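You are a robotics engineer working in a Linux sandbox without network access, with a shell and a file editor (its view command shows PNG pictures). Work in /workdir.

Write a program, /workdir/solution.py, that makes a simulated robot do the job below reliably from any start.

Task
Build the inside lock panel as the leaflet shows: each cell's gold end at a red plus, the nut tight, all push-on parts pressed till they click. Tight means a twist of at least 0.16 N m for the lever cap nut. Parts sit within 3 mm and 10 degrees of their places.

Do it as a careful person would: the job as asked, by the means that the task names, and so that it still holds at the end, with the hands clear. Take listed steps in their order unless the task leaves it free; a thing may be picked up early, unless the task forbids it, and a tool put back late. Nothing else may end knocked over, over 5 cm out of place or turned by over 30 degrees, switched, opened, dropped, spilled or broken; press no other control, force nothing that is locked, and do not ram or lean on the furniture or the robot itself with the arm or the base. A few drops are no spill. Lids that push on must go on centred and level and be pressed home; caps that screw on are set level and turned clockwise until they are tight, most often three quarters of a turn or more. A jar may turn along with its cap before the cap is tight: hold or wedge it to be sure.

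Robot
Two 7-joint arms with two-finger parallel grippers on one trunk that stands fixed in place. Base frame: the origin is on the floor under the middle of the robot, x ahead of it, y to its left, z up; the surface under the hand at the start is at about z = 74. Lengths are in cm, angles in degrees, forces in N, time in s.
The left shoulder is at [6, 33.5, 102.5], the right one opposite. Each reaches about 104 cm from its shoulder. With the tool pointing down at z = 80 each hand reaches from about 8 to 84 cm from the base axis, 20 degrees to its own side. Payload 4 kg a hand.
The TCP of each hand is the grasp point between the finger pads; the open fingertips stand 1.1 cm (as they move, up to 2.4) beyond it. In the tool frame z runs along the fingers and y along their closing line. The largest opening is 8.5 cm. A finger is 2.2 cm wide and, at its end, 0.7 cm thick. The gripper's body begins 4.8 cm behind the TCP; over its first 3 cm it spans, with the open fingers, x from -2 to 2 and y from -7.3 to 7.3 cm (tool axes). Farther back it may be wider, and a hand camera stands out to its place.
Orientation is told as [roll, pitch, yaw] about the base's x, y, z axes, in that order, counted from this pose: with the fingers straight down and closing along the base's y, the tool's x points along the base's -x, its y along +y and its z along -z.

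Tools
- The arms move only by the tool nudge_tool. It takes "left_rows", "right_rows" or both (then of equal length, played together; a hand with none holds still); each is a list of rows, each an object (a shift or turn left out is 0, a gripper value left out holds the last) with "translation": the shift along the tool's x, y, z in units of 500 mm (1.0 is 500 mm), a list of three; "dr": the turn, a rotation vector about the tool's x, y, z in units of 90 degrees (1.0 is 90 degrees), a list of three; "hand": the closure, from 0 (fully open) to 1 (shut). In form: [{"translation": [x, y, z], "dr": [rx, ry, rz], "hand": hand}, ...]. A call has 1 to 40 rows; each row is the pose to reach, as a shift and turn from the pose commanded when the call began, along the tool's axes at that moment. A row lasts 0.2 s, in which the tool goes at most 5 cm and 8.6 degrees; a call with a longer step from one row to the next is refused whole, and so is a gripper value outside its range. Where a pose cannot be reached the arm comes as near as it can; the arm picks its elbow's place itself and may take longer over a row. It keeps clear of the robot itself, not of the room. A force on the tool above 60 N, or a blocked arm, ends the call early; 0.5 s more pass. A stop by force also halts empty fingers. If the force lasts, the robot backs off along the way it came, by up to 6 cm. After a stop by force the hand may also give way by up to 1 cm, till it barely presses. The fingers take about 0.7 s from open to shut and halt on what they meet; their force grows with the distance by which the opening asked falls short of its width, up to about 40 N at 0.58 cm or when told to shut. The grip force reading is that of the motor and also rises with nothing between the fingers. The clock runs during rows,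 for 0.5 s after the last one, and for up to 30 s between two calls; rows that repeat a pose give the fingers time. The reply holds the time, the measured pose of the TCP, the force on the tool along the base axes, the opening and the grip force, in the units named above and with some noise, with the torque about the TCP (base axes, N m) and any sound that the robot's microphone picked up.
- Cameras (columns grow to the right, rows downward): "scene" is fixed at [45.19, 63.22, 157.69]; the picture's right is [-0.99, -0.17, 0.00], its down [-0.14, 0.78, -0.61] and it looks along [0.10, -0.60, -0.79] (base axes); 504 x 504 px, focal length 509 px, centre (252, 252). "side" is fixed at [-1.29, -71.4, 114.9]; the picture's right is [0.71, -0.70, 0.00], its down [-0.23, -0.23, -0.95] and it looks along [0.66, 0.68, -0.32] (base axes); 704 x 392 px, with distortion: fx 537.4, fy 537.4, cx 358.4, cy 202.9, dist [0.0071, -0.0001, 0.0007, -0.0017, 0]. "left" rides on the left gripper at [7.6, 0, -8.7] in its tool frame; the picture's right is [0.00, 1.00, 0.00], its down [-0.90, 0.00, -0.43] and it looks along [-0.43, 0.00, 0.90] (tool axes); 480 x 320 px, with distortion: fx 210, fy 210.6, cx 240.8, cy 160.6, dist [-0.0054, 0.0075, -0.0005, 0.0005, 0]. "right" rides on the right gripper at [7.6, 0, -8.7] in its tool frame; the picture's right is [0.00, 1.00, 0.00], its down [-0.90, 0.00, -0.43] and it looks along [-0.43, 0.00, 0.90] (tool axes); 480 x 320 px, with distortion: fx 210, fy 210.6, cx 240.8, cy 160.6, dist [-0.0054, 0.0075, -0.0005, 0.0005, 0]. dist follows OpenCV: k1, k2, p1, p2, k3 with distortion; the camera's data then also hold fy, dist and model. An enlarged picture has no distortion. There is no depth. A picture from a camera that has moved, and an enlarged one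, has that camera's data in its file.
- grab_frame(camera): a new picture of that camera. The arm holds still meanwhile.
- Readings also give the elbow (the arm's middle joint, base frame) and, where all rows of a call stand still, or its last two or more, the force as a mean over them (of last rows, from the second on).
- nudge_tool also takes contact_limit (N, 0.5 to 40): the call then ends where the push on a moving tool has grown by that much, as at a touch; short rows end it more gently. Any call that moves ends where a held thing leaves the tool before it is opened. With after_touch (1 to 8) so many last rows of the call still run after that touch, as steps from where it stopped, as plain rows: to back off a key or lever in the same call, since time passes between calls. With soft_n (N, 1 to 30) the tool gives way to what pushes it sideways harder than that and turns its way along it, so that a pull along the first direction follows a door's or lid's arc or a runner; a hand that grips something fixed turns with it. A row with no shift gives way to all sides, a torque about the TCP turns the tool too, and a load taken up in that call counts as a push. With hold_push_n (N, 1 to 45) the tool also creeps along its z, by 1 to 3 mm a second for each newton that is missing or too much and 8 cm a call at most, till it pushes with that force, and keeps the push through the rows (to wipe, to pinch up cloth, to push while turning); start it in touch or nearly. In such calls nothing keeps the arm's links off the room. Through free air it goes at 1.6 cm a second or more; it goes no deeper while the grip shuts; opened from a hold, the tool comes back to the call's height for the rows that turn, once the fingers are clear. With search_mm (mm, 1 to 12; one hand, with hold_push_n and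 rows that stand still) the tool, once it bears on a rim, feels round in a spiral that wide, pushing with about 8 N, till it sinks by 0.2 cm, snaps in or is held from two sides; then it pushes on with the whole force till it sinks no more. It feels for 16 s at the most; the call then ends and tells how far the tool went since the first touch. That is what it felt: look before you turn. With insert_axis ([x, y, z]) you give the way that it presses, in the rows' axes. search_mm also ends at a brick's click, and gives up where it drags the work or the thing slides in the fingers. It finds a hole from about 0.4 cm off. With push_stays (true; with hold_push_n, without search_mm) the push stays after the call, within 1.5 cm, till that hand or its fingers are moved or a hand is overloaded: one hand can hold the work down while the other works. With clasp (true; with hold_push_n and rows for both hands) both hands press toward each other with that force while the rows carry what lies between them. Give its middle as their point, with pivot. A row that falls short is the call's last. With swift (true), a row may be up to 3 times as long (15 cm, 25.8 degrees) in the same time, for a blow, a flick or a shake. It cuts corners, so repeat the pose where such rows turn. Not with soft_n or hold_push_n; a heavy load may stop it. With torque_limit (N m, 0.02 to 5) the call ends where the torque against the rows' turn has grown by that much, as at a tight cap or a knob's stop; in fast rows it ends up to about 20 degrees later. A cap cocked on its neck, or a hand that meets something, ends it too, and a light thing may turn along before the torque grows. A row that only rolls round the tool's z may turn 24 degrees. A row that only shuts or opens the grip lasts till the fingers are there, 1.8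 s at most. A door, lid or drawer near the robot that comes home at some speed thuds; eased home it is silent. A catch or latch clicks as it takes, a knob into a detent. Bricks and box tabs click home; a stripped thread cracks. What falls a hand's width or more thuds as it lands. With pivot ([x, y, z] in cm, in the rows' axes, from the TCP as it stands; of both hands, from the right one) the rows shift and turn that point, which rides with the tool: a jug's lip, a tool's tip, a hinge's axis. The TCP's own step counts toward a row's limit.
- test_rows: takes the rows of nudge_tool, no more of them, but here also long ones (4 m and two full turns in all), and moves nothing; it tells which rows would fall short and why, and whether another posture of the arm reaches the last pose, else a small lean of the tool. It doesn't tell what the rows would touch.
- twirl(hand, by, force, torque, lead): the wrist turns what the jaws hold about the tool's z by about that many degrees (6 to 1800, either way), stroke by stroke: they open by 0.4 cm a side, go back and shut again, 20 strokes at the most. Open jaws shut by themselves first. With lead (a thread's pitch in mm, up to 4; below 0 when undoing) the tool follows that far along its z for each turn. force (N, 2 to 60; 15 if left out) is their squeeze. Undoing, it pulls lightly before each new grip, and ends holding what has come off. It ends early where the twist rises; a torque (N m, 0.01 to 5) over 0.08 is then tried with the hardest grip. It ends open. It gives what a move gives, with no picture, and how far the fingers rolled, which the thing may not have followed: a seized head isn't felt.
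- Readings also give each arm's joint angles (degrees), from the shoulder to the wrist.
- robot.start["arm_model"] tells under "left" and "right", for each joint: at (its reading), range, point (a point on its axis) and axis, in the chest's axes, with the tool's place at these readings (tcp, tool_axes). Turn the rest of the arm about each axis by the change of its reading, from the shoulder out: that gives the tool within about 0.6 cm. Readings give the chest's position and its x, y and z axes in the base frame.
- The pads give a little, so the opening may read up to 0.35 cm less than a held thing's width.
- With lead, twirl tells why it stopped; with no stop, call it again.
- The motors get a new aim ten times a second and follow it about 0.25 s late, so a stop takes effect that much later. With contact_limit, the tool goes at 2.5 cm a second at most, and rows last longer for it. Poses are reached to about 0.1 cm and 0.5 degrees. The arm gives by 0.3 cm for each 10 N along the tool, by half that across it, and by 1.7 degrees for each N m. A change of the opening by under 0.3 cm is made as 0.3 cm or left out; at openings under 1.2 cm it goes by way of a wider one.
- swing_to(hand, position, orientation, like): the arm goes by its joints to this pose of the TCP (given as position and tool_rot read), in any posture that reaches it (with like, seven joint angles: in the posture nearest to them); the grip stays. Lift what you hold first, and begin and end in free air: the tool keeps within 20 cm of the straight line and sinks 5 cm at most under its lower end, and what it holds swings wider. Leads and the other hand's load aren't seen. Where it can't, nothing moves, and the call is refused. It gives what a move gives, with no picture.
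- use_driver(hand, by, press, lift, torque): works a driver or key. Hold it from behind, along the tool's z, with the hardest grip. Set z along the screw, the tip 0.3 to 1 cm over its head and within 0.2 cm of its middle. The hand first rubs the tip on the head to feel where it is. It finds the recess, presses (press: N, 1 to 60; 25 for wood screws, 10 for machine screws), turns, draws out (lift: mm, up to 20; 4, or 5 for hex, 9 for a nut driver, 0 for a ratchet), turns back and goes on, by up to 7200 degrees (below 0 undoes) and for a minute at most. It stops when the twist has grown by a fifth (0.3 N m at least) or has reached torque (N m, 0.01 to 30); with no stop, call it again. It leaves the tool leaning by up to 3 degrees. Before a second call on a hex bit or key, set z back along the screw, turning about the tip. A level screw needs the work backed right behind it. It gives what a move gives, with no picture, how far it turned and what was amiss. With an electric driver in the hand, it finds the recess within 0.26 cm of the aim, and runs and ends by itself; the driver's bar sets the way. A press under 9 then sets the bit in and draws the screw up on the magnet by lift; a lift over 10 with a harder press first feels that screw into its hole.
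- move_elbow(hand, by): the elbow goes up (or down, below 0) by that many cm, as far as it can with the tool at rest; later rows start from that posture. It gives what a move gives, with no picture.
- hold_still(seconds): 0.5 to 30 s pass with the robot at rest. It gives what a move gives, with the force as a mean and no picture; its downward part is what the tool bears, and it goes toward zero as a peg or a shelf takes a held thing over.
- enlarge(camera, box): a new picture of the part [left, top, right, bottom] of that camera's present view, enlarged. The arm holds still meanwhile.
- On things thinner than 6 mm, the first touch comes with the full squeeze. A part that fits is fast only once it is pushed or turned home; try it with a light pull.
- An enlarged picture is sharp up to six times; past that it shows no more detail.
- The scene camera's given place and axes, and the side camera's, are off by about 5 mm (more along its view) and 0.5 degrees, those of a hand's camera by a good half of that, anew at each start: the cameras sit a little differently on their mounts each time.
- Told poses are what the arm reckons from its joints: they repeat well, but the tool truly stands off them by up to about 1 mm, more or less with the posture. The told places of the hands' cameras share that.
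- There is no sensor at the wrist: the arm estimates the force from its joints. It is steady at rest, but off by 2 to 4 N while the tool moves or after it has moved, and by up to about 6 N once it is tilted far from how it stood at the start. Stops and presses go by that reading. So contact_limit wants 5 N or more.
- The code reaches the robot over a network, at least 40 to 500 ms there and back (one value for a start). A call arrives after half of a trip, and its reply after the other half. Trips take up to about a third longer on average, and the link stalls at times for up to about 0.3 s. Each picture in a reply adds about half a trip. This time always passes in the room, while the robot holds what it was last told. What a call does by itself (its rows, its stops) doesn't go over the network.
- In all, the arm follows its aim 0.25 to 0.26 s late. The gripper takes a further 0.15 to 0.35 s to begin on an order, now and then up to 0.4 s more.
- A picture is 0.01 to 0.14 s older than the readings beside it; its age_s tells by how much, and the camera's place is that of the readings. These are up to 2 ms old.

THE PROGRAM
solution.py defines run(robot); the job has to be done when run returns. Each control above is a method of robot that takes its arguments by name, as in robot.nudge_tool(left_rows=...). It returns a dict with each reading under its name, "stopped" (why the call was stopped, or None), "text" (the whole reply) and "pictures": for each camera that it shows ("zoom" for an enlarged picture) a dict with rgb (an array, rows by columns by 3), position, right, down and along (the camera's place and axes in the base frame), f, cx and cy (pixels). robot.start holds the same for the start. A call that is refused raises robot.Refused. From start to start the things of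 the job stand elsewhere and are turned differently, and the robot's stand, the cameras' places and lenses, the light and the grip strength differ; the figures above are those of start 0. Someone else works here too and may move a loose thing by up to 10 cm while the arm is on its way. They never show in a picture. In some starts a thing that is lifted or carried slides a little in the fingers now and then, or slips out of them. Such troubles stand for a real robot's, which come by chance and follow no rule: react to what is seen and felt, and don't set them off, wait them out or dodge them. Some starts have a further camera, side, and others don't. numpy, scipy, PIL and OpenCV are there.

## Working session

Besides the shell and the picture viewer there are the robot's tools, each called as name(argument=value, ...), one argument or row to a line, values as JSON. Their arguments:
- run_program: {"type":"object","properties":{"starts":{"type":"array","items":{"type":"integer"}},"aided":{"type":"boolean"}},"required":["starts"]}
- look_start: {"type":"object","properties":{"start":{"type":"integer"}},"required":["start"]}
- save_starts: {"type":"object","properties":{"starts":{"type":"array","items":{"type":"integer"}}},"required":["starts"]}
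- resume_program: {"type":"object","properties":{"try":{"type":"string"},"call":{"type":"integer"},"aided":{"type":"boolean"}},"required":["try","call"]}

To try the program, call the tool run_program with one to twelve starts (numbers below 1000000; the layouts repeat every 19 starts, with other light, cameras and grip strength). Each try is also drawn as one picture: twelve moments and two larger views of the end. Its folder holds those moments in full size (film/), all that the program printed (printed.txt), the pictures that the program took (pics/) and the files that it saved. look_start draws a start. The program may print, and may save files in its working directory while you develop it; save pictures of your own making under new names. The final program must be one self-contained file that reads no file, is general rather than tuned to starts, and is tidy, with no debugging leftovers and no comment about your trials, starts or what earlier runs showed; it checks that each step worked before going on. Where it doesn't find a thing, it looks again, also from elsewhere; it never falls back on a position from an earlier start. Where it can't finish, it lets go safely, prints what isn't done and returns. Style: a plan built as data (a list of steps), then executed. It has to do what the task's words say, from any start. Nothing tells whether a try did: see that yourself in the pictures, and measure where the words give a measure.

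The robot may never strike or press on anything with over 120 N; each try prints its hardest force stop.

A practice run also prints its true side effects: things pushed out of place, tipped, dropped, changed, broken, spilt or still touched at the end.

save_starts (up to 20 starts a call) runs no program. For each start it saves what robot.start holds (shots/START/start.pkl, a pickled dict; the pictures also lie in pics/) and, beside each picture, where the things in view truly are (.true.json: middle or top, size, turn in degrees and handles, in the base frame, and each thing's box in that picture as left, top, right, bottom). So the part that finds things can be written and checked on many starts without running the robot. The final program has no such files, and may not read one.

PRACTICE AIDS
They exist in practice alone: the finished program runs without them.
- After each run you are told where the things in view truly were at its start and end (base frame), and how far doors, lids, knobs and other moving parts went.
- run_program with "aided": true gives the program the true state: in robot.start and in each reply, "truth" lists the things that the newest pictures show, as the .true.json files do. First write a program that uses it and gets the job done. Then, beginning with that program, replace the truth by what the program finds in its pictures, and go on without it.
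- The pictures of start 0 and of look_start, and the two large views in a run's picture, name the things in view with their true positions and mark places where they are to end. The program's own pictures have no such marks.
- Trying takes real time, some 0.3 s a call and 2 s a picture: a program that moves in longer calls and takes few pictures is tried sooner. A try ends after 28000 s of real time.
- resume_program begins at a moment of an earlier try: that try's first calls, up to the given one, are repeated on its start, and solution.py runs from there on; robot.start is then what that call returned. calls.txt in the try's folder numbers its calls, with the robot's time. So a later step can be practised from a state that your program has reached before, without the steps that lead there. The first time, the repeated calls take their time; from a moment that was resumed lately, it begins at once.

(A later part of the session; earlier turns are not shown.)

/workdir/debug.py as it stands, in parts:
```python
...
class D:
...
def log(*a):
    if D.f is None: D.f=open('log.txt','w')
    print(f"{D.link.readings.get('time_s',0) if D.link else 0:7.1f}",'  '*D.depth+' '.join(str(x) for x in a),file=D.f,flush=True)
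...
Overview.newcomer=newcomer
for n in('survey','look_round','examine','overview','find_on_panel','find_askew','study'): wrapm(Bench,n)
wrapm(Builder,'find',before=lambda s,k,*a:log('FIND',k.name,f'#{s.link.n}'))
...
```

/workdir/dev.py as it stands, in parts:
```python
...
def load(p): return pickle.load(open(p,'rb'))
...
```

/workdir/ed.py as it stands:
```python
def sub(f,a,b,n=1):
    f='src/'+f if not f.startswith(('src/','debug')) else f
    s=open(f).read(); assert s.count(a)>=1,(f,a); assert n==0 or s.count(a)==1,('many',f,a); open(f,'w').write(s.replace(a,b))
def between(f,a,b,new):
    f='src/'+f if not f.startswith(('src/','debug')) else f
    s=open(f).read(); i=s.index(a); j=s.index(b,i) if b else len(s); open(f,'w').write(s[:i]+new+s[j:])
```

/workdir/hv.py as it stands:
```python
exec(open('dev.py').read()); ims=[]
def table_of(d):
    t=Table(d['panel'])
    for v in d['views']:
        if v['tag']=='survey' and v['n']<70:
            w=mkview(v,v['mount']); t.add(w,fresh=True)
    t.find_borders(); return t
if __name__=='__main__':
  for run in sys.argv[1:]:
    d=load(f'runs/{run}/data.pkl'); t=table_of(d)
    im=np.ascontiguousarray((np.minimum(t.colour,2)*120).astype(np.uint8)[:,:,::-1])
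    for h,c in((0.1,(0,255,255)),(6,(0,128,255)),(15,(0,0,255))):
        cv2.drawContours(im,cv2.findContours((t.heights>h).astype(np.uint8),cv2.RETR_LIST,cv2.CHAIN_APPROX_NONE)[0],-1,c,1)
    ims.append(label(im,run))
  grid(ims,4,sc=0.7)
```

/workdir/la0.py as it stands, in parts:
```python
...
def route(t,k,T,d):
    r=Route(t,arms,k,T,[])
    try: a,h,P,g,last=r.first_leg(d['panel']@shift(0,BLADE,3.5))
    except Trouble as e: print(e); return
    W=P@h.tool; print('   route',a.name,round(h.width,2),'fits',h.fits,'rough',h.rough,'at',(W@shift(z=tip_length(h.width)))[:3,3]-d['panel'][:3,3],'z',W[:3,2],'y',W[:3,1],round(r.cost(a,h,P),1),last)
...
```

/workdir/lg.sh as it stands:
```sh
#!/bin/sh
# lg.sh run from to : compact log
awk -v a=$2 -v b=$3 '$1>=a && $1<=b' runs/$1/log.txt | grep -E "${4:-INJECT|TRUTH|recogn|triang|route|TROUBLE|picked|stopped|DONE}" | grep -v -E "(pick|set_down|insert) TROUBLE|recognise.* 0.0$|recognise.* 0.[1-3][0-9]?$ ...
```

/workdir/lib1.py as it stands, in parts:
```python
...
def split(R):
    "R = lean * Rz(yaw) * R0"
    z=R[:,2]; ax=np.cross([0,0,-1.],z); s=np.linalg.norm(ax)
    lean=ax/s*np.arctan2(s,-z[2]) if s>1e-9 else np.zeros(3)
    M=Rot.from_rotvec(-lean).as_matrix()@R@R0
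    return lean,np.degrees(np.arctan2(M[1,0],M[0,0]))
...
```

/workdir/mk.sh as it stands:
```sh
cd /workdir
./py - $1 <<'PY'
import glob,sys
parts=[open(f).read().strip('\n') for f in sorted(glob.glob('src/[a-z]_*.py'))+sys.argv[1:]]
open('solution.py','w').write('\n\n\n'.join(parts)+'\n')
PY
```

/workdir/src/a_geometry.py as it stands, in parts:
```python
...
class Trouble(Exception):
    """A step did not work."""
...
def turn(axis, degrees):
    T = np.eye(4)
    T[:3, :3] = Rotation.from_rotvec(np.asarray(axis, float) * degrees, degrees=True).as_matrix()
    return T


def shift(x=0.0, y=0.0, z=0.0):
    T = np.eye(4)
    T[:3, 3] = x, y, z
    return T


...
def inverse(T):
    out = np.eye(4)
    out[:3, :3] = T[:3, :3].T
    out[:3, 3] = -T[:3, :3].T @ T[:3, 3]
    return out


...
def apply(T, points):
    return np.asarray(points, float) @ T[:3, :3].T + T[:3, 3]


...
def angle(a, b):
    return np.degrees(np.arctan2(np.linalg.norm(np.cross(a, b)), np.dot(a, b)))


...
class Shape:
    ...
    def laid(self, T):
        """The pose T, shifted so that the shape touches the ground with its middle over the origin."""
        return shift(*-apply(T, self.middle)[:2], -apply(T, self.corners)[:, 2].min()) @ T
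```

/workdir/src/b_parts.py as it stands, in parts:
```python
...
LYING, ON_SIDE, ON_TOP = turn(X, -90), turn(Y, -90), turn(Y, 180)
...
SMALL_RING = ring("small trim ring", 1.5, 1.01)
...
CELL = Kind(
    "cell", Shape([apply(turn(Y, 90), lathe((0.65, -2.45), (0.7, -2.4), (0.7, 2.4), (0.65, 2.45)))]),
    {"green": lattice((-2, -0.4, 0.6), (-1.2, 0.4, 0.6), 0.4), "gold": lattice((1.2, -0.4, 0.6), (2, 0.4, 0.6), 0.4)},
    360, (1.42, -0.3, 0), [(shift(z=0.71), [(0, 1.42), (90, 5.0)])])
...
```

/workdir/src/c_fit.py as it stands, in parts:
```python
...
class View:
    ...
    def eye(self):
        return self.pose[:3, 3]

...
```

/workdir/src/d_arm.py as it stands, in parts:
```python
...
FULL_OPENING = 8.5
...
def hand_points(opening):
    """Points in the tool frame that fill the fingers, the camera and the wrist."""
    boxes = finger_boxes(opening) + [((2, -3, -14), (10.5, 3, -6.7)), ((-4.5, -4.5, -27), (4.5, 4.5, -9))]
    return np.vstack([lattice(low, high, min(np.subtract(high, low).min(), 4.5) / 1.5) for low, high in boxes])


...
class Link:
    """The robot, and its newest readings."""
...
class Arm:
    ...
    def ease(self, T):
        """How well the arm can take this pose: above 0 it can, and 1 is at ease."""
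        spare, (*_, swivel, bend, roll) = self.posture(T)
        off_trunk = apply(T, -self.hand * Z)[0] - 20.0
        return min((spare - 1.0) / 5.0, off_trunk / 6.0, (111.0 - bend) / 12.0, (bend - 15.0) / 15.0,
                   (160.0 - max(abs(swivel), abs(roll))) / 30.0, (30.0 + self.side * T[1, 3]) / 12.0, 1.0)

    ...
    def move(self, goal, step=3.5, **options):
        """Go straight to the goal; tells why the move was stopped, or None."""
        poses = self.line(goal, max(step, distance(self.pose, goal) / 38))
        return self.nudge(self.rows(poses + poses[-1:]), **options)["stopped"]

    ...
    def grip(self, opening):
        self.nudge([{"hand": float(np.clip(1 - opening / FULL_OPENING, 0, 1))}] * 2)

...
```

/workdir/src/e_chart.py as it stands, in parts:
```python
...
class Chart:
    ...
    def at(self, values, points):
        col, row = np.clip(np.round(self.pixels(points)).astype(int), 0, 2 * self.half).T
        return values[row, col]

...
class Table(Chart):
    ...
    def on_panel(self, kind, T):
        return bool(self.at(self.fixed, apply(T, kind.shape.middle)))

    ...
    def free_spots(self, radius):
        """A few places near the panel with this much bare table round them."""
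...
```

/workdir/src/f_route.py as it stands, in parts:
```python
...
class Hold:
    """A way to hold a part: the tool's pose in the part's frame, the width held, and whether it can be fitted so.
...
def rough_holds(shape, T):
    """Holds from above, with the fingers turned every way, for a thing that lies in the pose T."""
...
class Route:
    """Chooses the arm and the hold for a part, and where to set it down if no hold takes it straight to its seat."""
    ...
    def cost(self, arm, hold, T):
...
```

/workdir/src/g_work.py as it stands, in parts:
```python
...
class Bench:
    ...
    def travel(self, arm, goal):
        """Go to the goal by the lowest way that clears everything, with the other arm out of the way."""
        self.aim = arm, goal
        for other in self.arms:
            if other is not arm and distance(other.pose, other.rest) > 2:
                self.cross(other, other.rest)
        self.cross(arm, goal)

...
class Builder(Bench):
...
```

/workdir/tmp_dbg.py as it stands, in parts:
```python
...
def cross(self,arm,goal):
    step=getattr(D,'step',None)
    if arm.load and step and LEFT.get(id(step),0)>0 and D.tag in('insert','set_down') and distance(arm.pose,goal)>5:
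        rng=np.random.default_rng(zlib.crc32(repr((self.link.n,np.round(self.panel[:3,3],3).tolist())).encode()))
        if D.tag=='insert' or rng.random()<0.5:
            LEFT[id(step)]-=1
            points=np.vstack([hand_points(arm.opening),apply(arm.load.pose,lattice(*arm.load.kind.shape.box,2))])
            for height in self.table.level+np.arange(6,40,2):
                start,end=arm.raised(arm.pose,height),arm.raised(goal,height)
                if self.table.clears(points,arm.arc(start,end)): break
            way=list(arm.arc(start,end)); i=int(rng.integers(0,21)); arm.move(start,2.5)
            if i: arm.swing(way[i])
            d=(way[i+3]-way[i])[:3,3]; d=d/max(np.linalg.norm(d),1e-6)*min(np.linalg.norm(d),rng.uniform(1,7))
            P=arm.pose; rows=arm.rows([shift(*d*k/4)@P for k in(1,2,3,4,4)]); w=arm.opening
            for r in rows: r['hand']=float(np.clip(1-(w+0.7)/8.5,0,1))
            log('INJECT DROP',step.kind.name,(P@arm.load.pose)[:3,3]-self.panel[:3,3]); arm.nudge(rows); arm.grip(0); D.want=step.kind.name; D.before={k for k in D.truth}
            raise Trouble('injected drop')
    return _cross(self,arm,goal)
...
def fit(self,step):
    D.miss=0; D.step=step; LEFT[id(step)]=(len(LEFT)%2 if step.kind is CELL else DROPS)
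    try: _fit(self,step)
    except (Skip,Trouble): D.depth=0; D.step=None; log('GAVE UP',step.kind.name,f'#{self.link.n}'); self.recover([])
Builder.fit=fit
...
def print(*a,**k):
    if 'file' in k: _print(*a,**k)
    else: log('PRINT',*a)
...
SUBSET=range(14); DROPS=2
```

View /workdir/view/m.png

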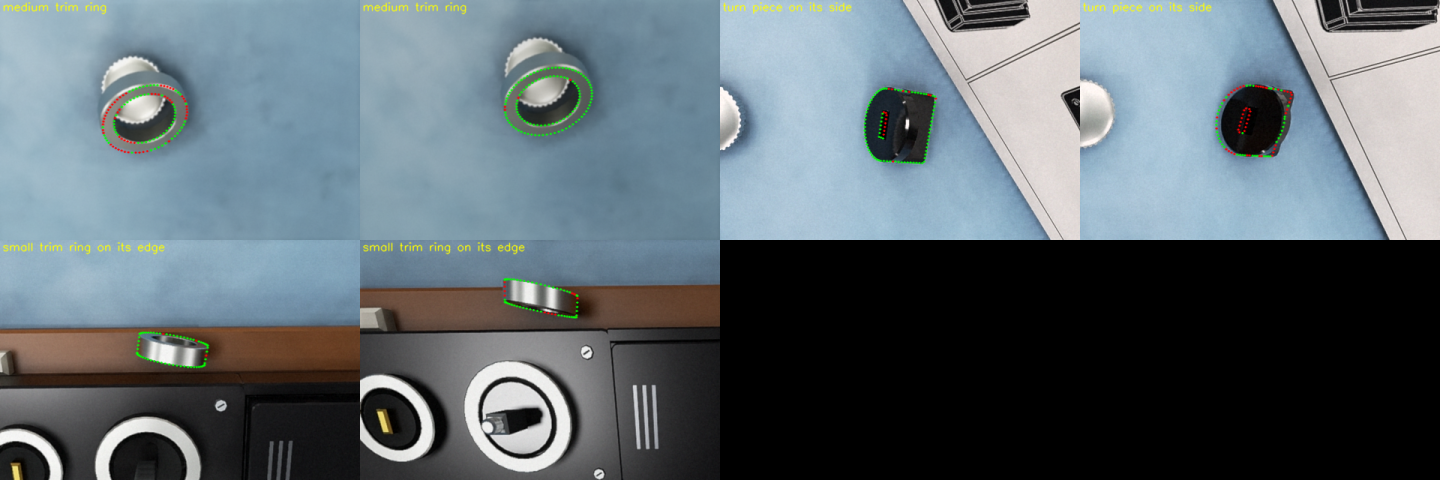

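```bash
cd /workdir && cat > la1.py <<'E'
exec(open('la0.py').read().split("for run,ns,part")[0])
d=load('runs/038_start114/data.pkl'); t=table_of(d); print(d['panel'][:3,3])
k=SMALL_RING.fallen[0]; T=d['panel']@shift(4.8,0,0.7)@turn(Z,0)@k.rests[0][0]; print(apply(T,k.shape.middle)-d['panel'][:3,3],T[:3,2])
r=Route(t,arms,k,T,[])
for a,h in r.options[:60:4]:
    W=T@h.tool; pts=apply(W,h.points); hh=pts[:,2]-t.level
    print(a.name,h.width,W[:3,2],W[:3,1],'ease',round(a.ease(W),2),round(a.ease(shift(z=8)@W),2),'depth',round((t.at(t.relief,pts)-hh).max(),2),round(r.cost(a,h,T),1))
route(t,k,T,d)
E
./py la1.py
```

```text
[64.    0.04 74.  ]
[4.8  0.01 2.2 ] [-1. -0.  0.]
right 3.0 [ 0.82  0.   -0.57] [-0.  1.  0.] ease 1.0 1.0 depth 2.03 inf
right 3.0 [-0.26 -0.   -0.97] [-0.  1.  0.] ease -1.29 -1.47 depth 2.03 inf
right 3.0 [-0.57 -0.   -0.82] [ 0. -1. -0.] ease -3.19 -3.27 depth -0.1 inf
right 3.0 [ 0.57  0.   -0.82] [ 0. -1. -0.] ease 0.56 0.94 depth 1.35 21.5
right 0.8000000000000007 [-0.    0.26 -0.97] [-1. -0.  0.] ease 0.87 0.66 depth 2.66 inf
right 0.8000000000000007 [ 0.   -0.82 -0.57] [-1. -0.  0.] ease -3.05 -2.98 depth 2.67 inf
right 0.8000000000000007 [-0.  0. -1.] [ 1.  0. -0.] ease 0.17 -0.05 depth 2.64 inf
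left 3.0 [ 0.82  0.   -0.57] [-0.  1.  0.] ease 1.0 1.0 depth 2.03 inf
left 3.0 [-0.26 -0.   -0.97] [-0.  1.  0.] ease -1.24 -1.42 depth 2.03 inf
left 3.0 [-0.57 -0.   -0.82] [ 0. -1. -0.] ease -3.14 -3.22 depth -0.1 inf
left 3.0 [ 0.57  0.   -0.82] [ 0. -1. -0.] ease 0.58 0.95 depth 1.35 21.5
left 0.8000000000000007 [-0.    0.26 -0.97] [-1. -0.  0.] ease -0.62 -0.81 depth 2.66 inf
left 0.8000000000000007 [ 0.   -0.82 -0.57] [-1. -0.  0.] ease 1.0 1.0 depth 2.67 inf
left 0.8000000000000007 [-0.  0. -1.] [ 1.  0. -0.] ease 0.21 -0.01 depth 2.64 inf
   route left 3.0 fits False rough False at [5.19 0.01 1.18] z [ 0.26  0.   -0.97] y [ 0. -1. -0.] 11.7 False
```

```bash
cd /workdir && ./py - <<'E'
from ed import *
between('f_route.py','def rough_holds','class Route','''def rough_holds(shape, T):
    """Holds from above, with the fingers turned every way, for a thing that lies in the pose T."""
    for yaw, tilt, aside in itertools.product(range(0, 360, 15), (0, -10, 10, -20, 20), (0, -0.7, 0.7)):
        corners = apply(turn(Z, -yaw) @ T, shape.corners)
        low, high = corners.min(0), corners.max(0)
        x, y, z = (low + high) / 2
        tips = turn(Z, yaw) @ shift(x + aside, y, max(z - 0.5, low[2] + 0.25 + abs(tilt) / 55)) @ turn(Y, tilt)
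        if high[1] - low[1] < FULL_OPENING - 1.1:
            yield Hold(inverse(T) @ tips, high[1] - low[1], False, True)


''')
E
./py la0.py | tail -4; ./py la1.py | tail -1
```

```text
038_start114 truth [ 4.8  -0.04  2.3 ] 90 baseline [ 6.44  6.38 -0.07]
   small trim ring [4.89 0.11 2.56] 61 0.36 11 4s
   small trim ring on its edge [4.8  0.01 2.09] 89 0.75 61 6s
   route left 3.09 fits False rough True at [5.5  0.01 1.59] z [ 0.17 -0.   -0.98] y [-0. -1.  0.] 4.7 False
   route left 3.0 fits False rough True at [5.5  0.01 1.7 ] z [ 0.17 -0.   -0.98] y [-0. -1. -0.] 4.7 False
```

```bash
cd /workdir && cat > exp4.py <<'E'

# fault injection: awkward poses
import zlib, dataclasses
TODO={}
def rng_of(self): return np.random.default_rng(zlib.crc32(repr((self.link.n,np.round(self.panel[:3,3],3).tolist())).encode()))
def mark(step,what): log('INJECT DROP',step.kind.name,'[',what); D.want=step.kind.name; D.before={k for k in D.truth}
_insert=Builder.insert
def insert(self,arm,step):
    todo=TODO.get(id(step),[]); rng=rng_of(self)
    if todo and todo[0] in('edge','side'):
        what=todo.pop(0); pts=np.vstack([hand_points(arm.opening+1.5),apply(arm.load.pose,step.kind.shape.corners)])
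        for _ in range(200):
            if what=='edge': T=self.panel@shift(rng.choice([-1,1])*rng.uniform(3.0,4.8),rng.uniform(-12,14),0)@turn(Z,rng.uniform(0,360))@step.kind.shape.laid(np.eye(4))
            else: T=self.table.free_spots(8)[0]@turn(Z,rng.uniform(0,360))@step.kind.shape.laid(turn(X,rng.choice([-58,58])))
            P=T@inverse(arm.load.pose); q=apply(P,pts); P=shift(z=(self.table.at(self.table.relief,q)+self.table.level-q[:,2]).max()+(rng.uniform(0.6,3) if what=='edge' else 0.4))@P
            if min(arm.ease(P),arm.ease(shift(z=8)@P))>0.2: break
        self.travel(arm,P); arm.grip(arm.opening+1.5); arm.move(shift(z=4)@arm.pose); arm.grip(0); mark(step,what)
        raise Trouble('injected drop')
    return _insert(self,arm,step)
Builder.insert=insert
_fetch=Builder.fetch
def fetch(self,step,kind,T,failed):
    todo=TODO.get(id(step),[])
    if todo and todo[0] in('flip','wheel') and kind is step.kind and angle(T[:3,2],Z)<3 and not self.table.on_panel(kind,T):
        what=todo.pop(0); D.mark=(step,what)
        if what=='flip': kind=dataclasses.replace(kind,tipped=kind.shape.laid(turn(Y,-112)),grip=(),rests=[(np.eye(4),[(0,3.2,-0.4)])])
        else: kind=dataclasses.replace(kind,tipped=kind.fallen[0].shape.laid(ON_SIDE),grip=())
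    return _fetch(self,step,kind,T,failed)
Builder.fetch=fetch
_recover=Builder.recover
def recover(self,failed):
    if getattr(D,'mark',None): mark(*D.mark); D.mark=None
    return _recover(self,failed)
Builder.recover=recover
_call2=Link.call
def call2(self,control,**a):
    r=_call2(self,control,**a)
    if control=='enlarge' and getattr(D,'step',None) and D.tag in('look_round','overview'):
        ts=[t for t in r.get('truth',[]) if t['name'].endswith(D.step.kind.name)]
        if ts and (getattr(D,'want',None) or np.linalg.norm(np.subtract(ts[0]['centre'],getattr(D,'last',0)))>0.3) and D.step.kind is not CELL and D.armed(): t=ts[0]; D.last=t['centre']; D.want=None; log('TRUTH',np.array(t['centre'])-D.b.panel[:3,3],'tilt',t['tilt'])
    return r
Link.call=call2
_fit=Builder.fit; _find=Builder.find
class Skip(Exception): pass
def find(self,part):
    try: return _find(self,part)
    except Trouble:
        D.miss=getattr(D,'miss',0)+1
        if D.miss>=3: raise Skip()
        raise
Builder.find=find
def fit(self,step):
    D.miss=0; D.step=step; plan=list(RECIPE.get(step.kind.name,[])); TODO[id(step)]=list(plan); D.armed=lambda:len(TODO[id(step)])<len(plan)
    try: _fit(self,step)
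    except (Skip,Trouble): D.depth=0; D.step=None; log('GAVE UP',step.kind.name,f'#{self.link.n}'); self.recover([])
Builder.fit=fit
_print=print
def print(*a,**k):
    if 'file' in k: _print(*a,**k)
    else: log('PRINT',*a)
_make_plan=make_plan
def make_plan(p): return [s for i,s in enumerate(_make_plan(p)) if i in SUBSET]
E
(cat debug.py exp4.py; echo "SUBSET=[5,6,7,8,12]; RECIPE={'cell bay cover':['edge','edge'],'large trim ring':['edge','edge','wheel'],'medium trim ring':['edge','edge'],'small trim ring':['edge','wheel'],'paddle lever':['flip','side','edge']}") > tmp_dbg.py; sh mk.sh tmp_dbg.py; ./py -c "import solution"
```

```text
(no output)
```

run_program(
  starts=[3,6],
  aided=true,
)

```text
start 3: the program ran to its end; ended at 2478 s after 1226 calls; force stops 0; side effects: none; picture: runs/040_start3/film.png
truly, at the start (base frame, cm): large trim ring middle [63.9, 35.4, 74.4], turned 91.0 degrees; medium trim ring middle [44.9, 23.8, 74.4], turned -135.0 degrees; small trim ring middle [52.4, 37.8, 74.4], turned 113.0 degrees; paddle lever middle [74.3, 42.0, 75.2], turned 65.0 degrees; battery cell middle [47.6, -7.7, 74.7], turned -32.0 degrees; battery cell middle [41.5, -14.7, 74.7], turned 119.0 degrees; battery cell middle [58.0, -33.5, 74.7], turned -80.0 degrees; battery cell middle [41.0, -31.0, 74.7], turned 27.0 degrees; lever cap nut middle [59.0, 28.1, 74.7], turned 147.0 degrees; turn piece middle [54.6, 45.7, 75.0], turned 37.0 degrees; privacy button middle [44.5, 0.6, 74.8], turned -158.0 degrees; lamp lens middle [46.9, 32.1, 74.6], turned -34.0 degrees; radio module middle [76.8, -20.3, 74.5], turned -7.0 degrees; cell bay cover middle [61.4, -24.3, 74.6], turned -90.0 degrees; cell rest middle [47.5, -27.0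, 74.5], turned -90.0 degrees; inside panel shell middle [59.0, 5.0, 78.1], turned -90.0 degrees
truly, at the end (base frame, cm): large trim ring middle [58.9, 6.2, 77.9], turned -77.0 degrees; medium trim ring middle [58.9, 11.8, 77.9], turned -19.0 degrees; small trim ring middle [59.0, 16.6, 77.9], turned 97.0 degrees; paddle lever middle [54.6, 6.2, 79.4], turned -90.0 degrees; battery cell middle [50.4, -9.9, 74.7], turned -116.0 degrees; battery cell middle [41.5, -14.7, 74.7], turned 119.0 degrees; battery cell middle [58.0, -33.5, 74.7], turned -80.0 degrees; battery cell middle [41.0, -31.0, 74.7], turned 27.0 degrees; lever cap nut middle [59.0, 28.1, 74.7], turned 147.0 degrees; turn piece middle [54.6, 45.7, 75.0], turned 37.0 degrees; privacy button middle [40.2, 4.0, 74.8], turned -154.0 degrees; lamp lens middle [46.9, 32.1, 74.6], turned -34.0 degrees; radio module middle [76.8, -20.3, 74.5], turned -7.0 degrees; cell bay cover middle [58.9, -4.6, 77.9], turned 90.0 degrees; cell rest middle [47.5, -27.0, 74.5], turned -90.0 degrees

start 6: the program ran to its end; ended at 3619 s after 1680 calls; force stops 0; side effects: none; picture: runs/040_start6/film.png
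truly, at the start (base frame, cm): large trim ring middle [54.3, 25.6, 74.4], turned 142.0 degrees; medium trim ring middle [59.1, 44.7, 74.4], turned -145.0 degrees; small trim ring middle [47.1, 13.7, 74.4], turned 154.0 degrees; paddle lever middle [71.2, 36.1, 75.2], turned -138.0 degrees; battery cell middle [52.8, -8.8, 74.7], turned 66.0 degrees; battery cell middle [52.5, -29.7, 75.3], turned -90.0 degrees; battery cell middle [52.9, -37.3, 75.3], turned 178.0 degrees; battery cell middle [60.8, -44.9, 74.7], turned -179.0 degrees; lever cap nut middle [49.5, 8.2, 74.7], turned -151.0 degrees; turn piece middle [80.9, 7.7, 75.0], turned -88.0 degrees; privacy button middle [55.8, -3.2, 74.8], turned 38.0 degrees; lamp lens middle [54.8, -17.9, 74.6], turned 168.0 degrees; radio module middle [49.4, -17.7, 74.5], turned 8.0 degrees; cell bay cover middle [74.8, -32.1, 74.6], turned -147.0 degrees; cell rest middle [52.5, -32.0, 74.5], turned -90.0 degrees; inside panel shell middle [64.0, 0.0, 78.1], turned -90.0 degrees
truly, at the end (base frame, cm): large trim ring middle [64.0, 1.1, 77.9], turned 90.0 degrees; medium trim ring middle [64.0, 6.7, 77.9], turned -177.0 degrees; small trim ring middle [64.0, 11.6, 77.9], turned 146.0 degrees; paddle lever middle [59.6, 1.1, 79.4], turned -90.0 degrees; battery cell middle [52.8, -8.8, 74.7], turned 66.0 degrees; battery cell middle [52.5, -29.7, 75.3], turned -90.0 degrees; battery cell middle [52.9, -37.3, 75.3], turned 178.0 degrees; battery cell middle [60.8, -44.9, 74.7], turned -179.0 degrees; lever cap nut middle [49.5, 8.2, 74.7], turned -151.0 degrees; turn piece middle [80.9, 7.7, 75.0], turned -88.0 degrees; privacy button middle [55.8, -3.2, 74.8], turned 38.0 degrees; lamp lens middle [54.8, -17.9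, 74.6], turned 168.0 degrees; radio module middle [49.4, -17.7, 74.5], turned 8.0 degrees; cell bay cover middle [70.0, -15.2, 76.9], turned -12.0 degrees; cell rest middle [52.5, -32.0, 74.5], turned -90.0 degrees
```

```bash
cd /workdir; ./py inj.py 040 all
```

```text
== 040_start3
    152.1 PRINT Trouble: the cell bay cover is not where it was seen.
  cell cover 199.9 (-4.6 -7.3 3.7) t28 x x x x x x x x N+ p !slipped (-4.6 -7.6 3.7) t29 x x x x x x x x N+ p p again
  cell cover 569.1 (4.5 7.8 3.7) t27 x x x 8 N+ p p DONE
  large ring 853.2 (9.7 -9.7 0.4) t180 x x p again
  large ring 927.0 (8.3 -8.9 0.4) t0 x x p p !slipped again
  large ring 1018.8 (-15.3 34.0 0.4) t0 x p DONE
  medium ring 1126.7 (-5.8 -10.3 1.4) t35 x x x x x x x x N+ !where x x x x x x x x N+ !where N+ !where N+ !where p p again
  medium ring 1647.2 x p DONE
  small ring 1748.4 x p !slipped again
  small ring 1788.0 (-7.3 11.6 0.4) t180 x p p DONE
  paddle 1971.2 (5.3 30.1 1.2) t180 x p p (0.6 47.1 1.2) t0 x p again
  paddle 2149.8 (-12.0 -3.3 1.2) t180 x p p (-11.0 47.1 1.2) t0 x p again
  paddle 2322.5 (-9.1 13.7 1.4) t89 x p (5.4 48.2 1.2) t0 x p DONE
== 040_start6
  cell cover 193.3 (5.2 -11.7 3.5) t24 x x x 8 N+ !where x x x 8 N+ !round N+ !round (5.6 -11.7 3.4) t23 N+ !round !where !where x x x 8 N+ !round (6.1 -11.6 3.2) t21 x x x 8 N+ !round N+ !round N+ !round (6.6 -11.6 3.1) t20 !on GAVE
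  large ring 1316.6 (5.4 8.8 1.9) t39 x x x x x x x x N+ !where x x x x x x x x N+ !where N+ !where N+ !where !where p p again
  large ring 1821.7 (8.5 6.0 0.5) t0 x p p again
  large ring 1924.2 (13.8 -3.6 2.5) t90 x x p (-14.4 22.3 0.5) t0 x p DONE
  medium ring 2078.0 (-3.5 -3.3 4.0) t0 x x x x x x x x N+ p again
  medium ring 2248.4 (-3.2 6.3 4.0) t0 x x x 8 N+ p DONE
  small ring 2452.7 (-3.3 -6.6 4.0) t0 x x x 8 N+ p DONE
  paddle 2732.2 (-7.2 27.1 1.3) t180 x p (4.2 -30.9 1.3) t0 x p p again
  paddle 2911.0 (13.9 -0.6 1.3) t0 x p p again
  paddle 3002.9 (-4.6 -2.7 3.1) t21 x x x 8 N+ !round x x x 8 N+ !round N+ !round N+ p p DONE
22 drops 1 given up
```

```bash
cd /workdir && ./lg.sh 040_start6 190 1300 'TRUTH|locate|route|confirm|PRINT|picked|stopped' | head -90
```

```text
 193.3 PRINT Trouble: injected drop.
 201.2 TRUTH [ 5.24 -11.73 3.48] tilt 24
 303.9 locate cell bay cover #171 [ 0.15 -10.43 4.14] zaxis [-0.04 -0.03 1.] 0.48
 303.9 route right w 5.8 tilt 3 cost 0.45 to [0. -9.6 3.2] last True
 338.3 confirm #177 [0.2 0.65 0.] 0.29
 338.3 confirm TROUBLE the cell bay cover is not where it was seen
 338.3 PRINT Trouble: the cell bay cover is not where it was seen.
 465.7 locate cell bay cover #246 [0.66 -10.31 4.1] zaxis [-0.1 0.05 0.99] 0.49
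 465.7 route right w 5.8 tilt 6 cost 0.97 to [0. -9.6 3.2] last True
 509.7 confirm #252 [-0.45 0.74 0.] 0.43
 515.3 confirm #257 [0.07 -0.26 0.] 0.33
 515.3 PRINT Trouble: the fingers did not get round the cell bay cover.
 543.9 locate cell bay cover #266 [ 0.57 -10.23 3.74] zaxis [-0.02 0.03 1.] 0.51
 543.9 route right w 5.8 tilt 2 cost 1.85 to [0. -9.6 3.2] last True
 580.1 confirm #272 [-0.25 0.48 0.] 0.4
 585.8 #276 nudge r {'contact_limit': 7} tip [ 0.49 -9.64 4.58] F [0.1, -0.5, 1.0] w 6.89 ['stopped in row 9 (
 585.8 confirm #277 [0.04 0.44 0.] 0.4
 585.8 PRINT Trouble: the fingers did not get round the cell bay cover.
 590.9 TRUTH [ 5.64 -11.73 3.38] tilt 23
 606.2 locate cell bay cover #286 [ 0.17 -10.32 2.87] zaxis [-0.16 0.01 0.99] 0.47
 606.2 route right w 6.818167262709828 tilt 0 cost 1.68 to None last False
 651.6 confirm #292 [-0.26 -0.49 0.] 0.41
 654.6 #294 nudge r {'contact_limit': 7} tip [0.01 -11.46 4.7] F [0.4, -0.4, 0.7] w 7.92 ['stopped in row 6 (r
 654.6 confirm #295 [0.09 -1.03 0.] 0.36
 654.6 PRINT Trouble: the fingers did not get round the cell bay cover.
 664.0 locate cell bay cover #301 [ 6.27 -11.81 3.65] zaxis [0.47 0.2 0.86] 0.65
 664.0 route right w 5.8 tilt 23 cost 2.01 to [6.93 -32.36 -0.02] last False
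 694.0 confirm #306 [-0. 0.03 0.] 0.64
 699.4 confirm #311 [0.12 0.31 0.] 0.43
 699.4 confirm TROUBLE the cell bay cover is not where it was seen
 699.4 PRINT Trouble: the cell bay cover is not where it was seen.
 708.0 locate cell bay cover #317 [ 6.62 -11.93 3.59] zaxis [0.46 0.23 0.86] 0.57
 708.0 route right w 5.8 tilt 26 cost 2.48 to [6.68 -32.36 -0.02] last False
 744.3 confirm #322 [-0.47 0.11 0.] 0.33
 744.3 confirm TROUBLE the cell bay cover is not where it was seen
 744.3 PRINT Trouble: the cell bay cover is not where it was seen.
 859.0 locate cell bay cover #390 [ 0.5 -10.17 3.53] zaxis [-0. 0. 1.] 0.51
 859.0 route right w 5.8 tilt 0 cost 3.15 to [0. -9.6 3.2] last True
 895.6 confirm #396 [-0.06 0.22 0.] 0.5
 901.2 #400 nudge r {'contact_limit': 7} tip [ 0.79 -9.86 4.51] F [0.7, 0.0, 1.2] w 6.92 ['stopped in row 9 (r
 901.2 confirm #401 [-0.15 0.41 0.] 0.38
 901.2 PRINT Trouble: the fingers did not get round the cell bay cover.
 906.3 TRUTH [ 6.14 -11.63 3.18] tilt 21
 1022.7 locate cell bay cover #470 [ 0.5 -10.14 3.59] zaxis [-0.01 0.02 1.] 0.55
 1022.7 route right w 5.8 tilt 1 cost 3.35 to [0. -9.6 3.2] last True
 1067.5 confirm #476 [-0.37 -0.86 0.] 0.38
 1072.8 #480 nudge r {'contact_limit': 7} tip [ 0.19 -10.91 4.82] F [1.1, -0.2, 0.2] w 6.97 ['stopped in row 8
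 1072.8 confirm #481 [0.07 0.63 0.] 0.36
 1072.8 PRINT Trouble: the fingers did not get round the cell bay cover.
 1101.1 locate cell bay cover #490 [0.61 -10.39 4.] zaxis [-0.13 -0.02 0.99] 0.49
 1101.1 route right w 5.8 tilt 7 cost 5.51 to [0. -9.6 3.2] last True
 1138.4 confirm #496 [-0.22 0.64 0.] 0.4
 1144.0 confirm #501 [-0.24 0.68 0.] 0.4
 1144.0 PRINT Trouble: the fingers did not get round the cell bay cover.
 1164.4 locate cell bay cover #510 [ 0.48 -10.12 3.43] zaxis [0.01 -0. 1.] 0.55
 1164.4 route right w 5.8 tilt 1 cost 4.8 to [0. -9.6 3.2] last True
 1209.6 confirm #516 [-0.55 -0.87 0.] 0.43
 1214.9 #520 nudge r {'contact_limit': 7} tip [ 0.28 -10.95 4.79] F [0.6, -0.3, 1.0] w 6.89 ['stopped in row 7
 1214.9 confirm #521 [0.27 0.65 0.] 0.39
 1214.9 PRINT Trouble: the fingers did not get round the cell bay cover.
 1220.5 TRUTH [ 6.64 -11.63 3.08] tilt 20
 1226.1 locate cell bay cover #527 [ 7.28 -11.81 3.47] zaxis [0.44 0.22 0.87] 0.61
 1226.1 route right w 5.8 tilt 25 cost 3.64 to [6.8 -32.36 -0.02] last False
 1257.7 confirm #532 [-0.14 0.13 0.] 0.55
 1263.3 confirm #537 [-0.08 0.44 0.] 0.6
 1266.0 PRINT Trouble: the fingers did not close on the cell bay cover.
 1286.7 route left w 4.7 tilt 0 cost 0.07 to [0. 1.2 3.5] last True
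 1294.6 confirm #552 [0.03 0.01 0.] 0.86
 1300.0 confirm #557 [-0.03 -0.01 0.] 0.97
```

```bash
cd /workdir && ./lg.sh 040_start6 1310 1830 'TRUTH|locate|route|confirm |PRINT|picked|stopped' | grep -v TROUBLE| head -50;  ./lg.sh 040_start3 1120 1640 'TRUTH|locate|route|confirm |PRINT|picked|stopped' | grep -v TROUBLE| head -50
```

```text
 1316.6 PRINT Trouble: injected drop.
 1321.8 TRUTH [5.44 8.77 1.88] tilt 39
 1425.3 locate large trim ring #636 [5.45 8.45 2.21] zaxis [ 0.39 -0.13 0.91] 0.48
 1425.3 locate large trim ring on its edge #636 [4.13 9.95 3.35] zaxis [1. 0.03 0.04] 0.42
 1425.3 route left w 4.7 tilt 2 cost 0.7 to [-3.42 28.99 0.01] last False
 1456.7 confirm #643 [0.27 0.11 0.] 0.51
 1456.7 PRINT Trouble: the large trim ring is not where it was seen.
 1568.3 locate large trim ring #712 [5.49 8.47 2.57] zaxis [ 0.39 -0.15 0.91] 0.43
 1568.3 locate large trim ring on its edge #712 [5.52 8.37 1.44] zaxis [0.83 0.27 0.49] 0.33
 1568.3 route left w 4.7 tilt 0 cost 4.83 to [-4.42 28.49 0.01] last False
 1599.2 confirm #719 [0.53 0.11 0.] 0.41
 1599.2 PRINT Trouble: the large trim ring is not where it was seen.
 1621.0 locate large trim ring #728 [5.5 8.41 2.64] zaxis [ 0.39 -0.15 0.91] 0.46
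 1621.0 locate large trim ring on its edge #728 [4.15 9.76 3.22] zaxis [-1. -0.04 -0.04] 0.47
 1621.0 route left w 4.7 tilt 14 cost 1.82 to [-4.42 28.49 0.01] last False
 1651.9 confirm #734 [0.53 0.21 0.] 0.43
 1651.9 PRINT Trouble: the large trim ring is not where it was seen.
 1675.0 locate large trim ring #743 [5.51 8.53 2.13] zaxis [ 0.41 -0.1 0.91] 0.44
 1675.0 locate large trim ring on its edge #743 [4.16 9.82 3.53] zaxis [1. 0.03 0.03] 0.41
 1675.0 route left w 4.7 tilt 5 cost 5.89 to [-12.43 32.6 0.02] last False
 1701.8 confirm #749 [-0.01 0.03 0.] 0.35
 1701.8 PRINT Trouble: the large trim ring is not where it was seen.
 1712.5 locate large trim ring #755 [5.73 8.78 1.09] zaxis [ 0.47 -0.12 0.87] 0.47
 1712.5 locate large trim ring on its edge #755 [5.12 6.99 3.57] zaxis [ 1. 0.01 -0.01] 0.41
 1712.5 route left w 4.567906423142284 tilt 0 cost 5.38 to None last False
 1735.0 confirm #761 [-0.46 -0.04 0.] 0.35
 1735.0 PRINT Trouble: the large trim ring is not where it was seen.
 1743.3 locate large trim ring #767 [5.73 8.65 2.01] zaxis [0.61 0.03 0.8] 0.8
 1743.3 locate large trim ring on its edge #767 [5.62 8.63 1.74] zaxis [-0.8 -0. -0.59] 0.46
 1743.3 route left w 4.7 tilt 16 cost 5.57 to [-2.17 29.12 0.01] last False
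 1760.8 confirm #772 [0.02 -0.01 0.] 0.82
 1766.4 confirm #777 [0.03 0.01 0.] 0.81
 1768.4 picked w 4.65
 1792.8 route left w 4.7 tilt 0 cost 0.01 to [0. 1.2 3.5] last True
 1801.9 confirm #794 [0.05 -0.02 0.] 0.83
 1807.4 confirm #799 [0.02 -0. 0.] 0.91
 1809.4 picked w 4.68
 1821.7 PRINT Trouble: injected drop.
 1827.8 TRUTH [8.54 5.97 0.48] tilt 0
 1126.7 PRINT Trouble: injected drop.
 1148.3 TRUTH [ -5.77 -10.28 1.41] tilt 35
 1255.7 locate medium trim ring #652 [ -5.74 -10.29 1.74] zaxis [0.87 -0.05 0.5] 0.57
 1255.7 locate medium trim ring on its edge #652 [ -6.19 -10.3 1.11] zaxis [-0.87 0.04 -0.5] 0.46
 1255.7 route right w 3.5857284017138387 tilt 0 cost 2.95 to None last False
 1286.1 confirm #658 [-0.27 0.04 0.] 0.25
 1286.1 PRINT Trouble: the medium trim ring is not where it was seen.
 1407.4 locate medium trim ring #727 [ -5.64 -10.27 2.17] zaxis [ 0.88 -0.05 0.48] 0.57
 1407.4 locate medium trim ring on its edge #727 [ -6.14 -10.28 1.29] zaxis [-0.87 0.04 -0.5] 0.45
 1407.4 route left w 3.540078395788038 tilt 0 cost 2.59 to None last False
 1425.0 confirm #732 [0.34 -0.2 0.] 0.42
 1431.0 confirm #737 [-0.48 0.68 0.] 0.14
 1431.0 PRINT Trouble: the medium trim ring is not where it was seen.
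 1464.3 locate medium trim ring #748 [ -5.63 -10.28 2.21] zaxis [ 0.88 -0.06 0.47] 0.58
 1464.3 locate medium trim ring on its edge #748 [ -6.14 -10.29 1.29] zaxis [ 0.87 -0.04 0.49] 0.47
 1464.3 route right w 3.126487134095221 tilt 0 cost 0.0 to None last False
 1494.4 confirm #754 [0.2 0.19 0.] 0.36
 1494.4 PRINT Trouble: the medium trim ring is not where it was seen.
 1517.8 locate medium trim ring #763 [ -5.72 -10.28 2.03] zaxis [ 0.87 -0.05 0.48] 0.59
 1517.8 locate medium trim ring on its edge #763 [ -6.22 -10.29 1.13] zaxis [-0.87 0.04 -0.5] 0.47
 1517.8 route left w 3.584585188569826 tilt 10 cost 0.42 to None last False
 1540.7 confirm #768 [0. 0. 0.] 0.0
 1540.7 PRINT Trouble: the medium trim ring is not where it was seen.
 1557.5 locate medium trim ring #775 [ -5.86 -10.25 1.84] zaxis [-0.52 0.15 0.84] 0.54
 1557.5 locate medium trim ring on its edge #775 [ -5.67 -10.34 1.28] zaxis [-0.85 0.04 0.52] 0.36
 1557.5 route right w 3.7 tilt 18 cost 0.55 to [-13.5 14.12 -0.01] last False
 1578.8 confirm #780 [-0.13 -0.08 0.] 0.9
 1585.0 confirm #785 [-0.08 -0. 0.] 0.79
 1587.0 picked w 3.67
 1608.8 route left w 3.7 tilt 0 cost 0.02 to [0. 6.8 3.5] last True
 1624.1 confirm #803 [0.02 -0.07 0.] 1.0
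 1630.1 confirm #808 [-0.02 -0.01 0.] 0.96
 1632.4 picked w 3.67
```

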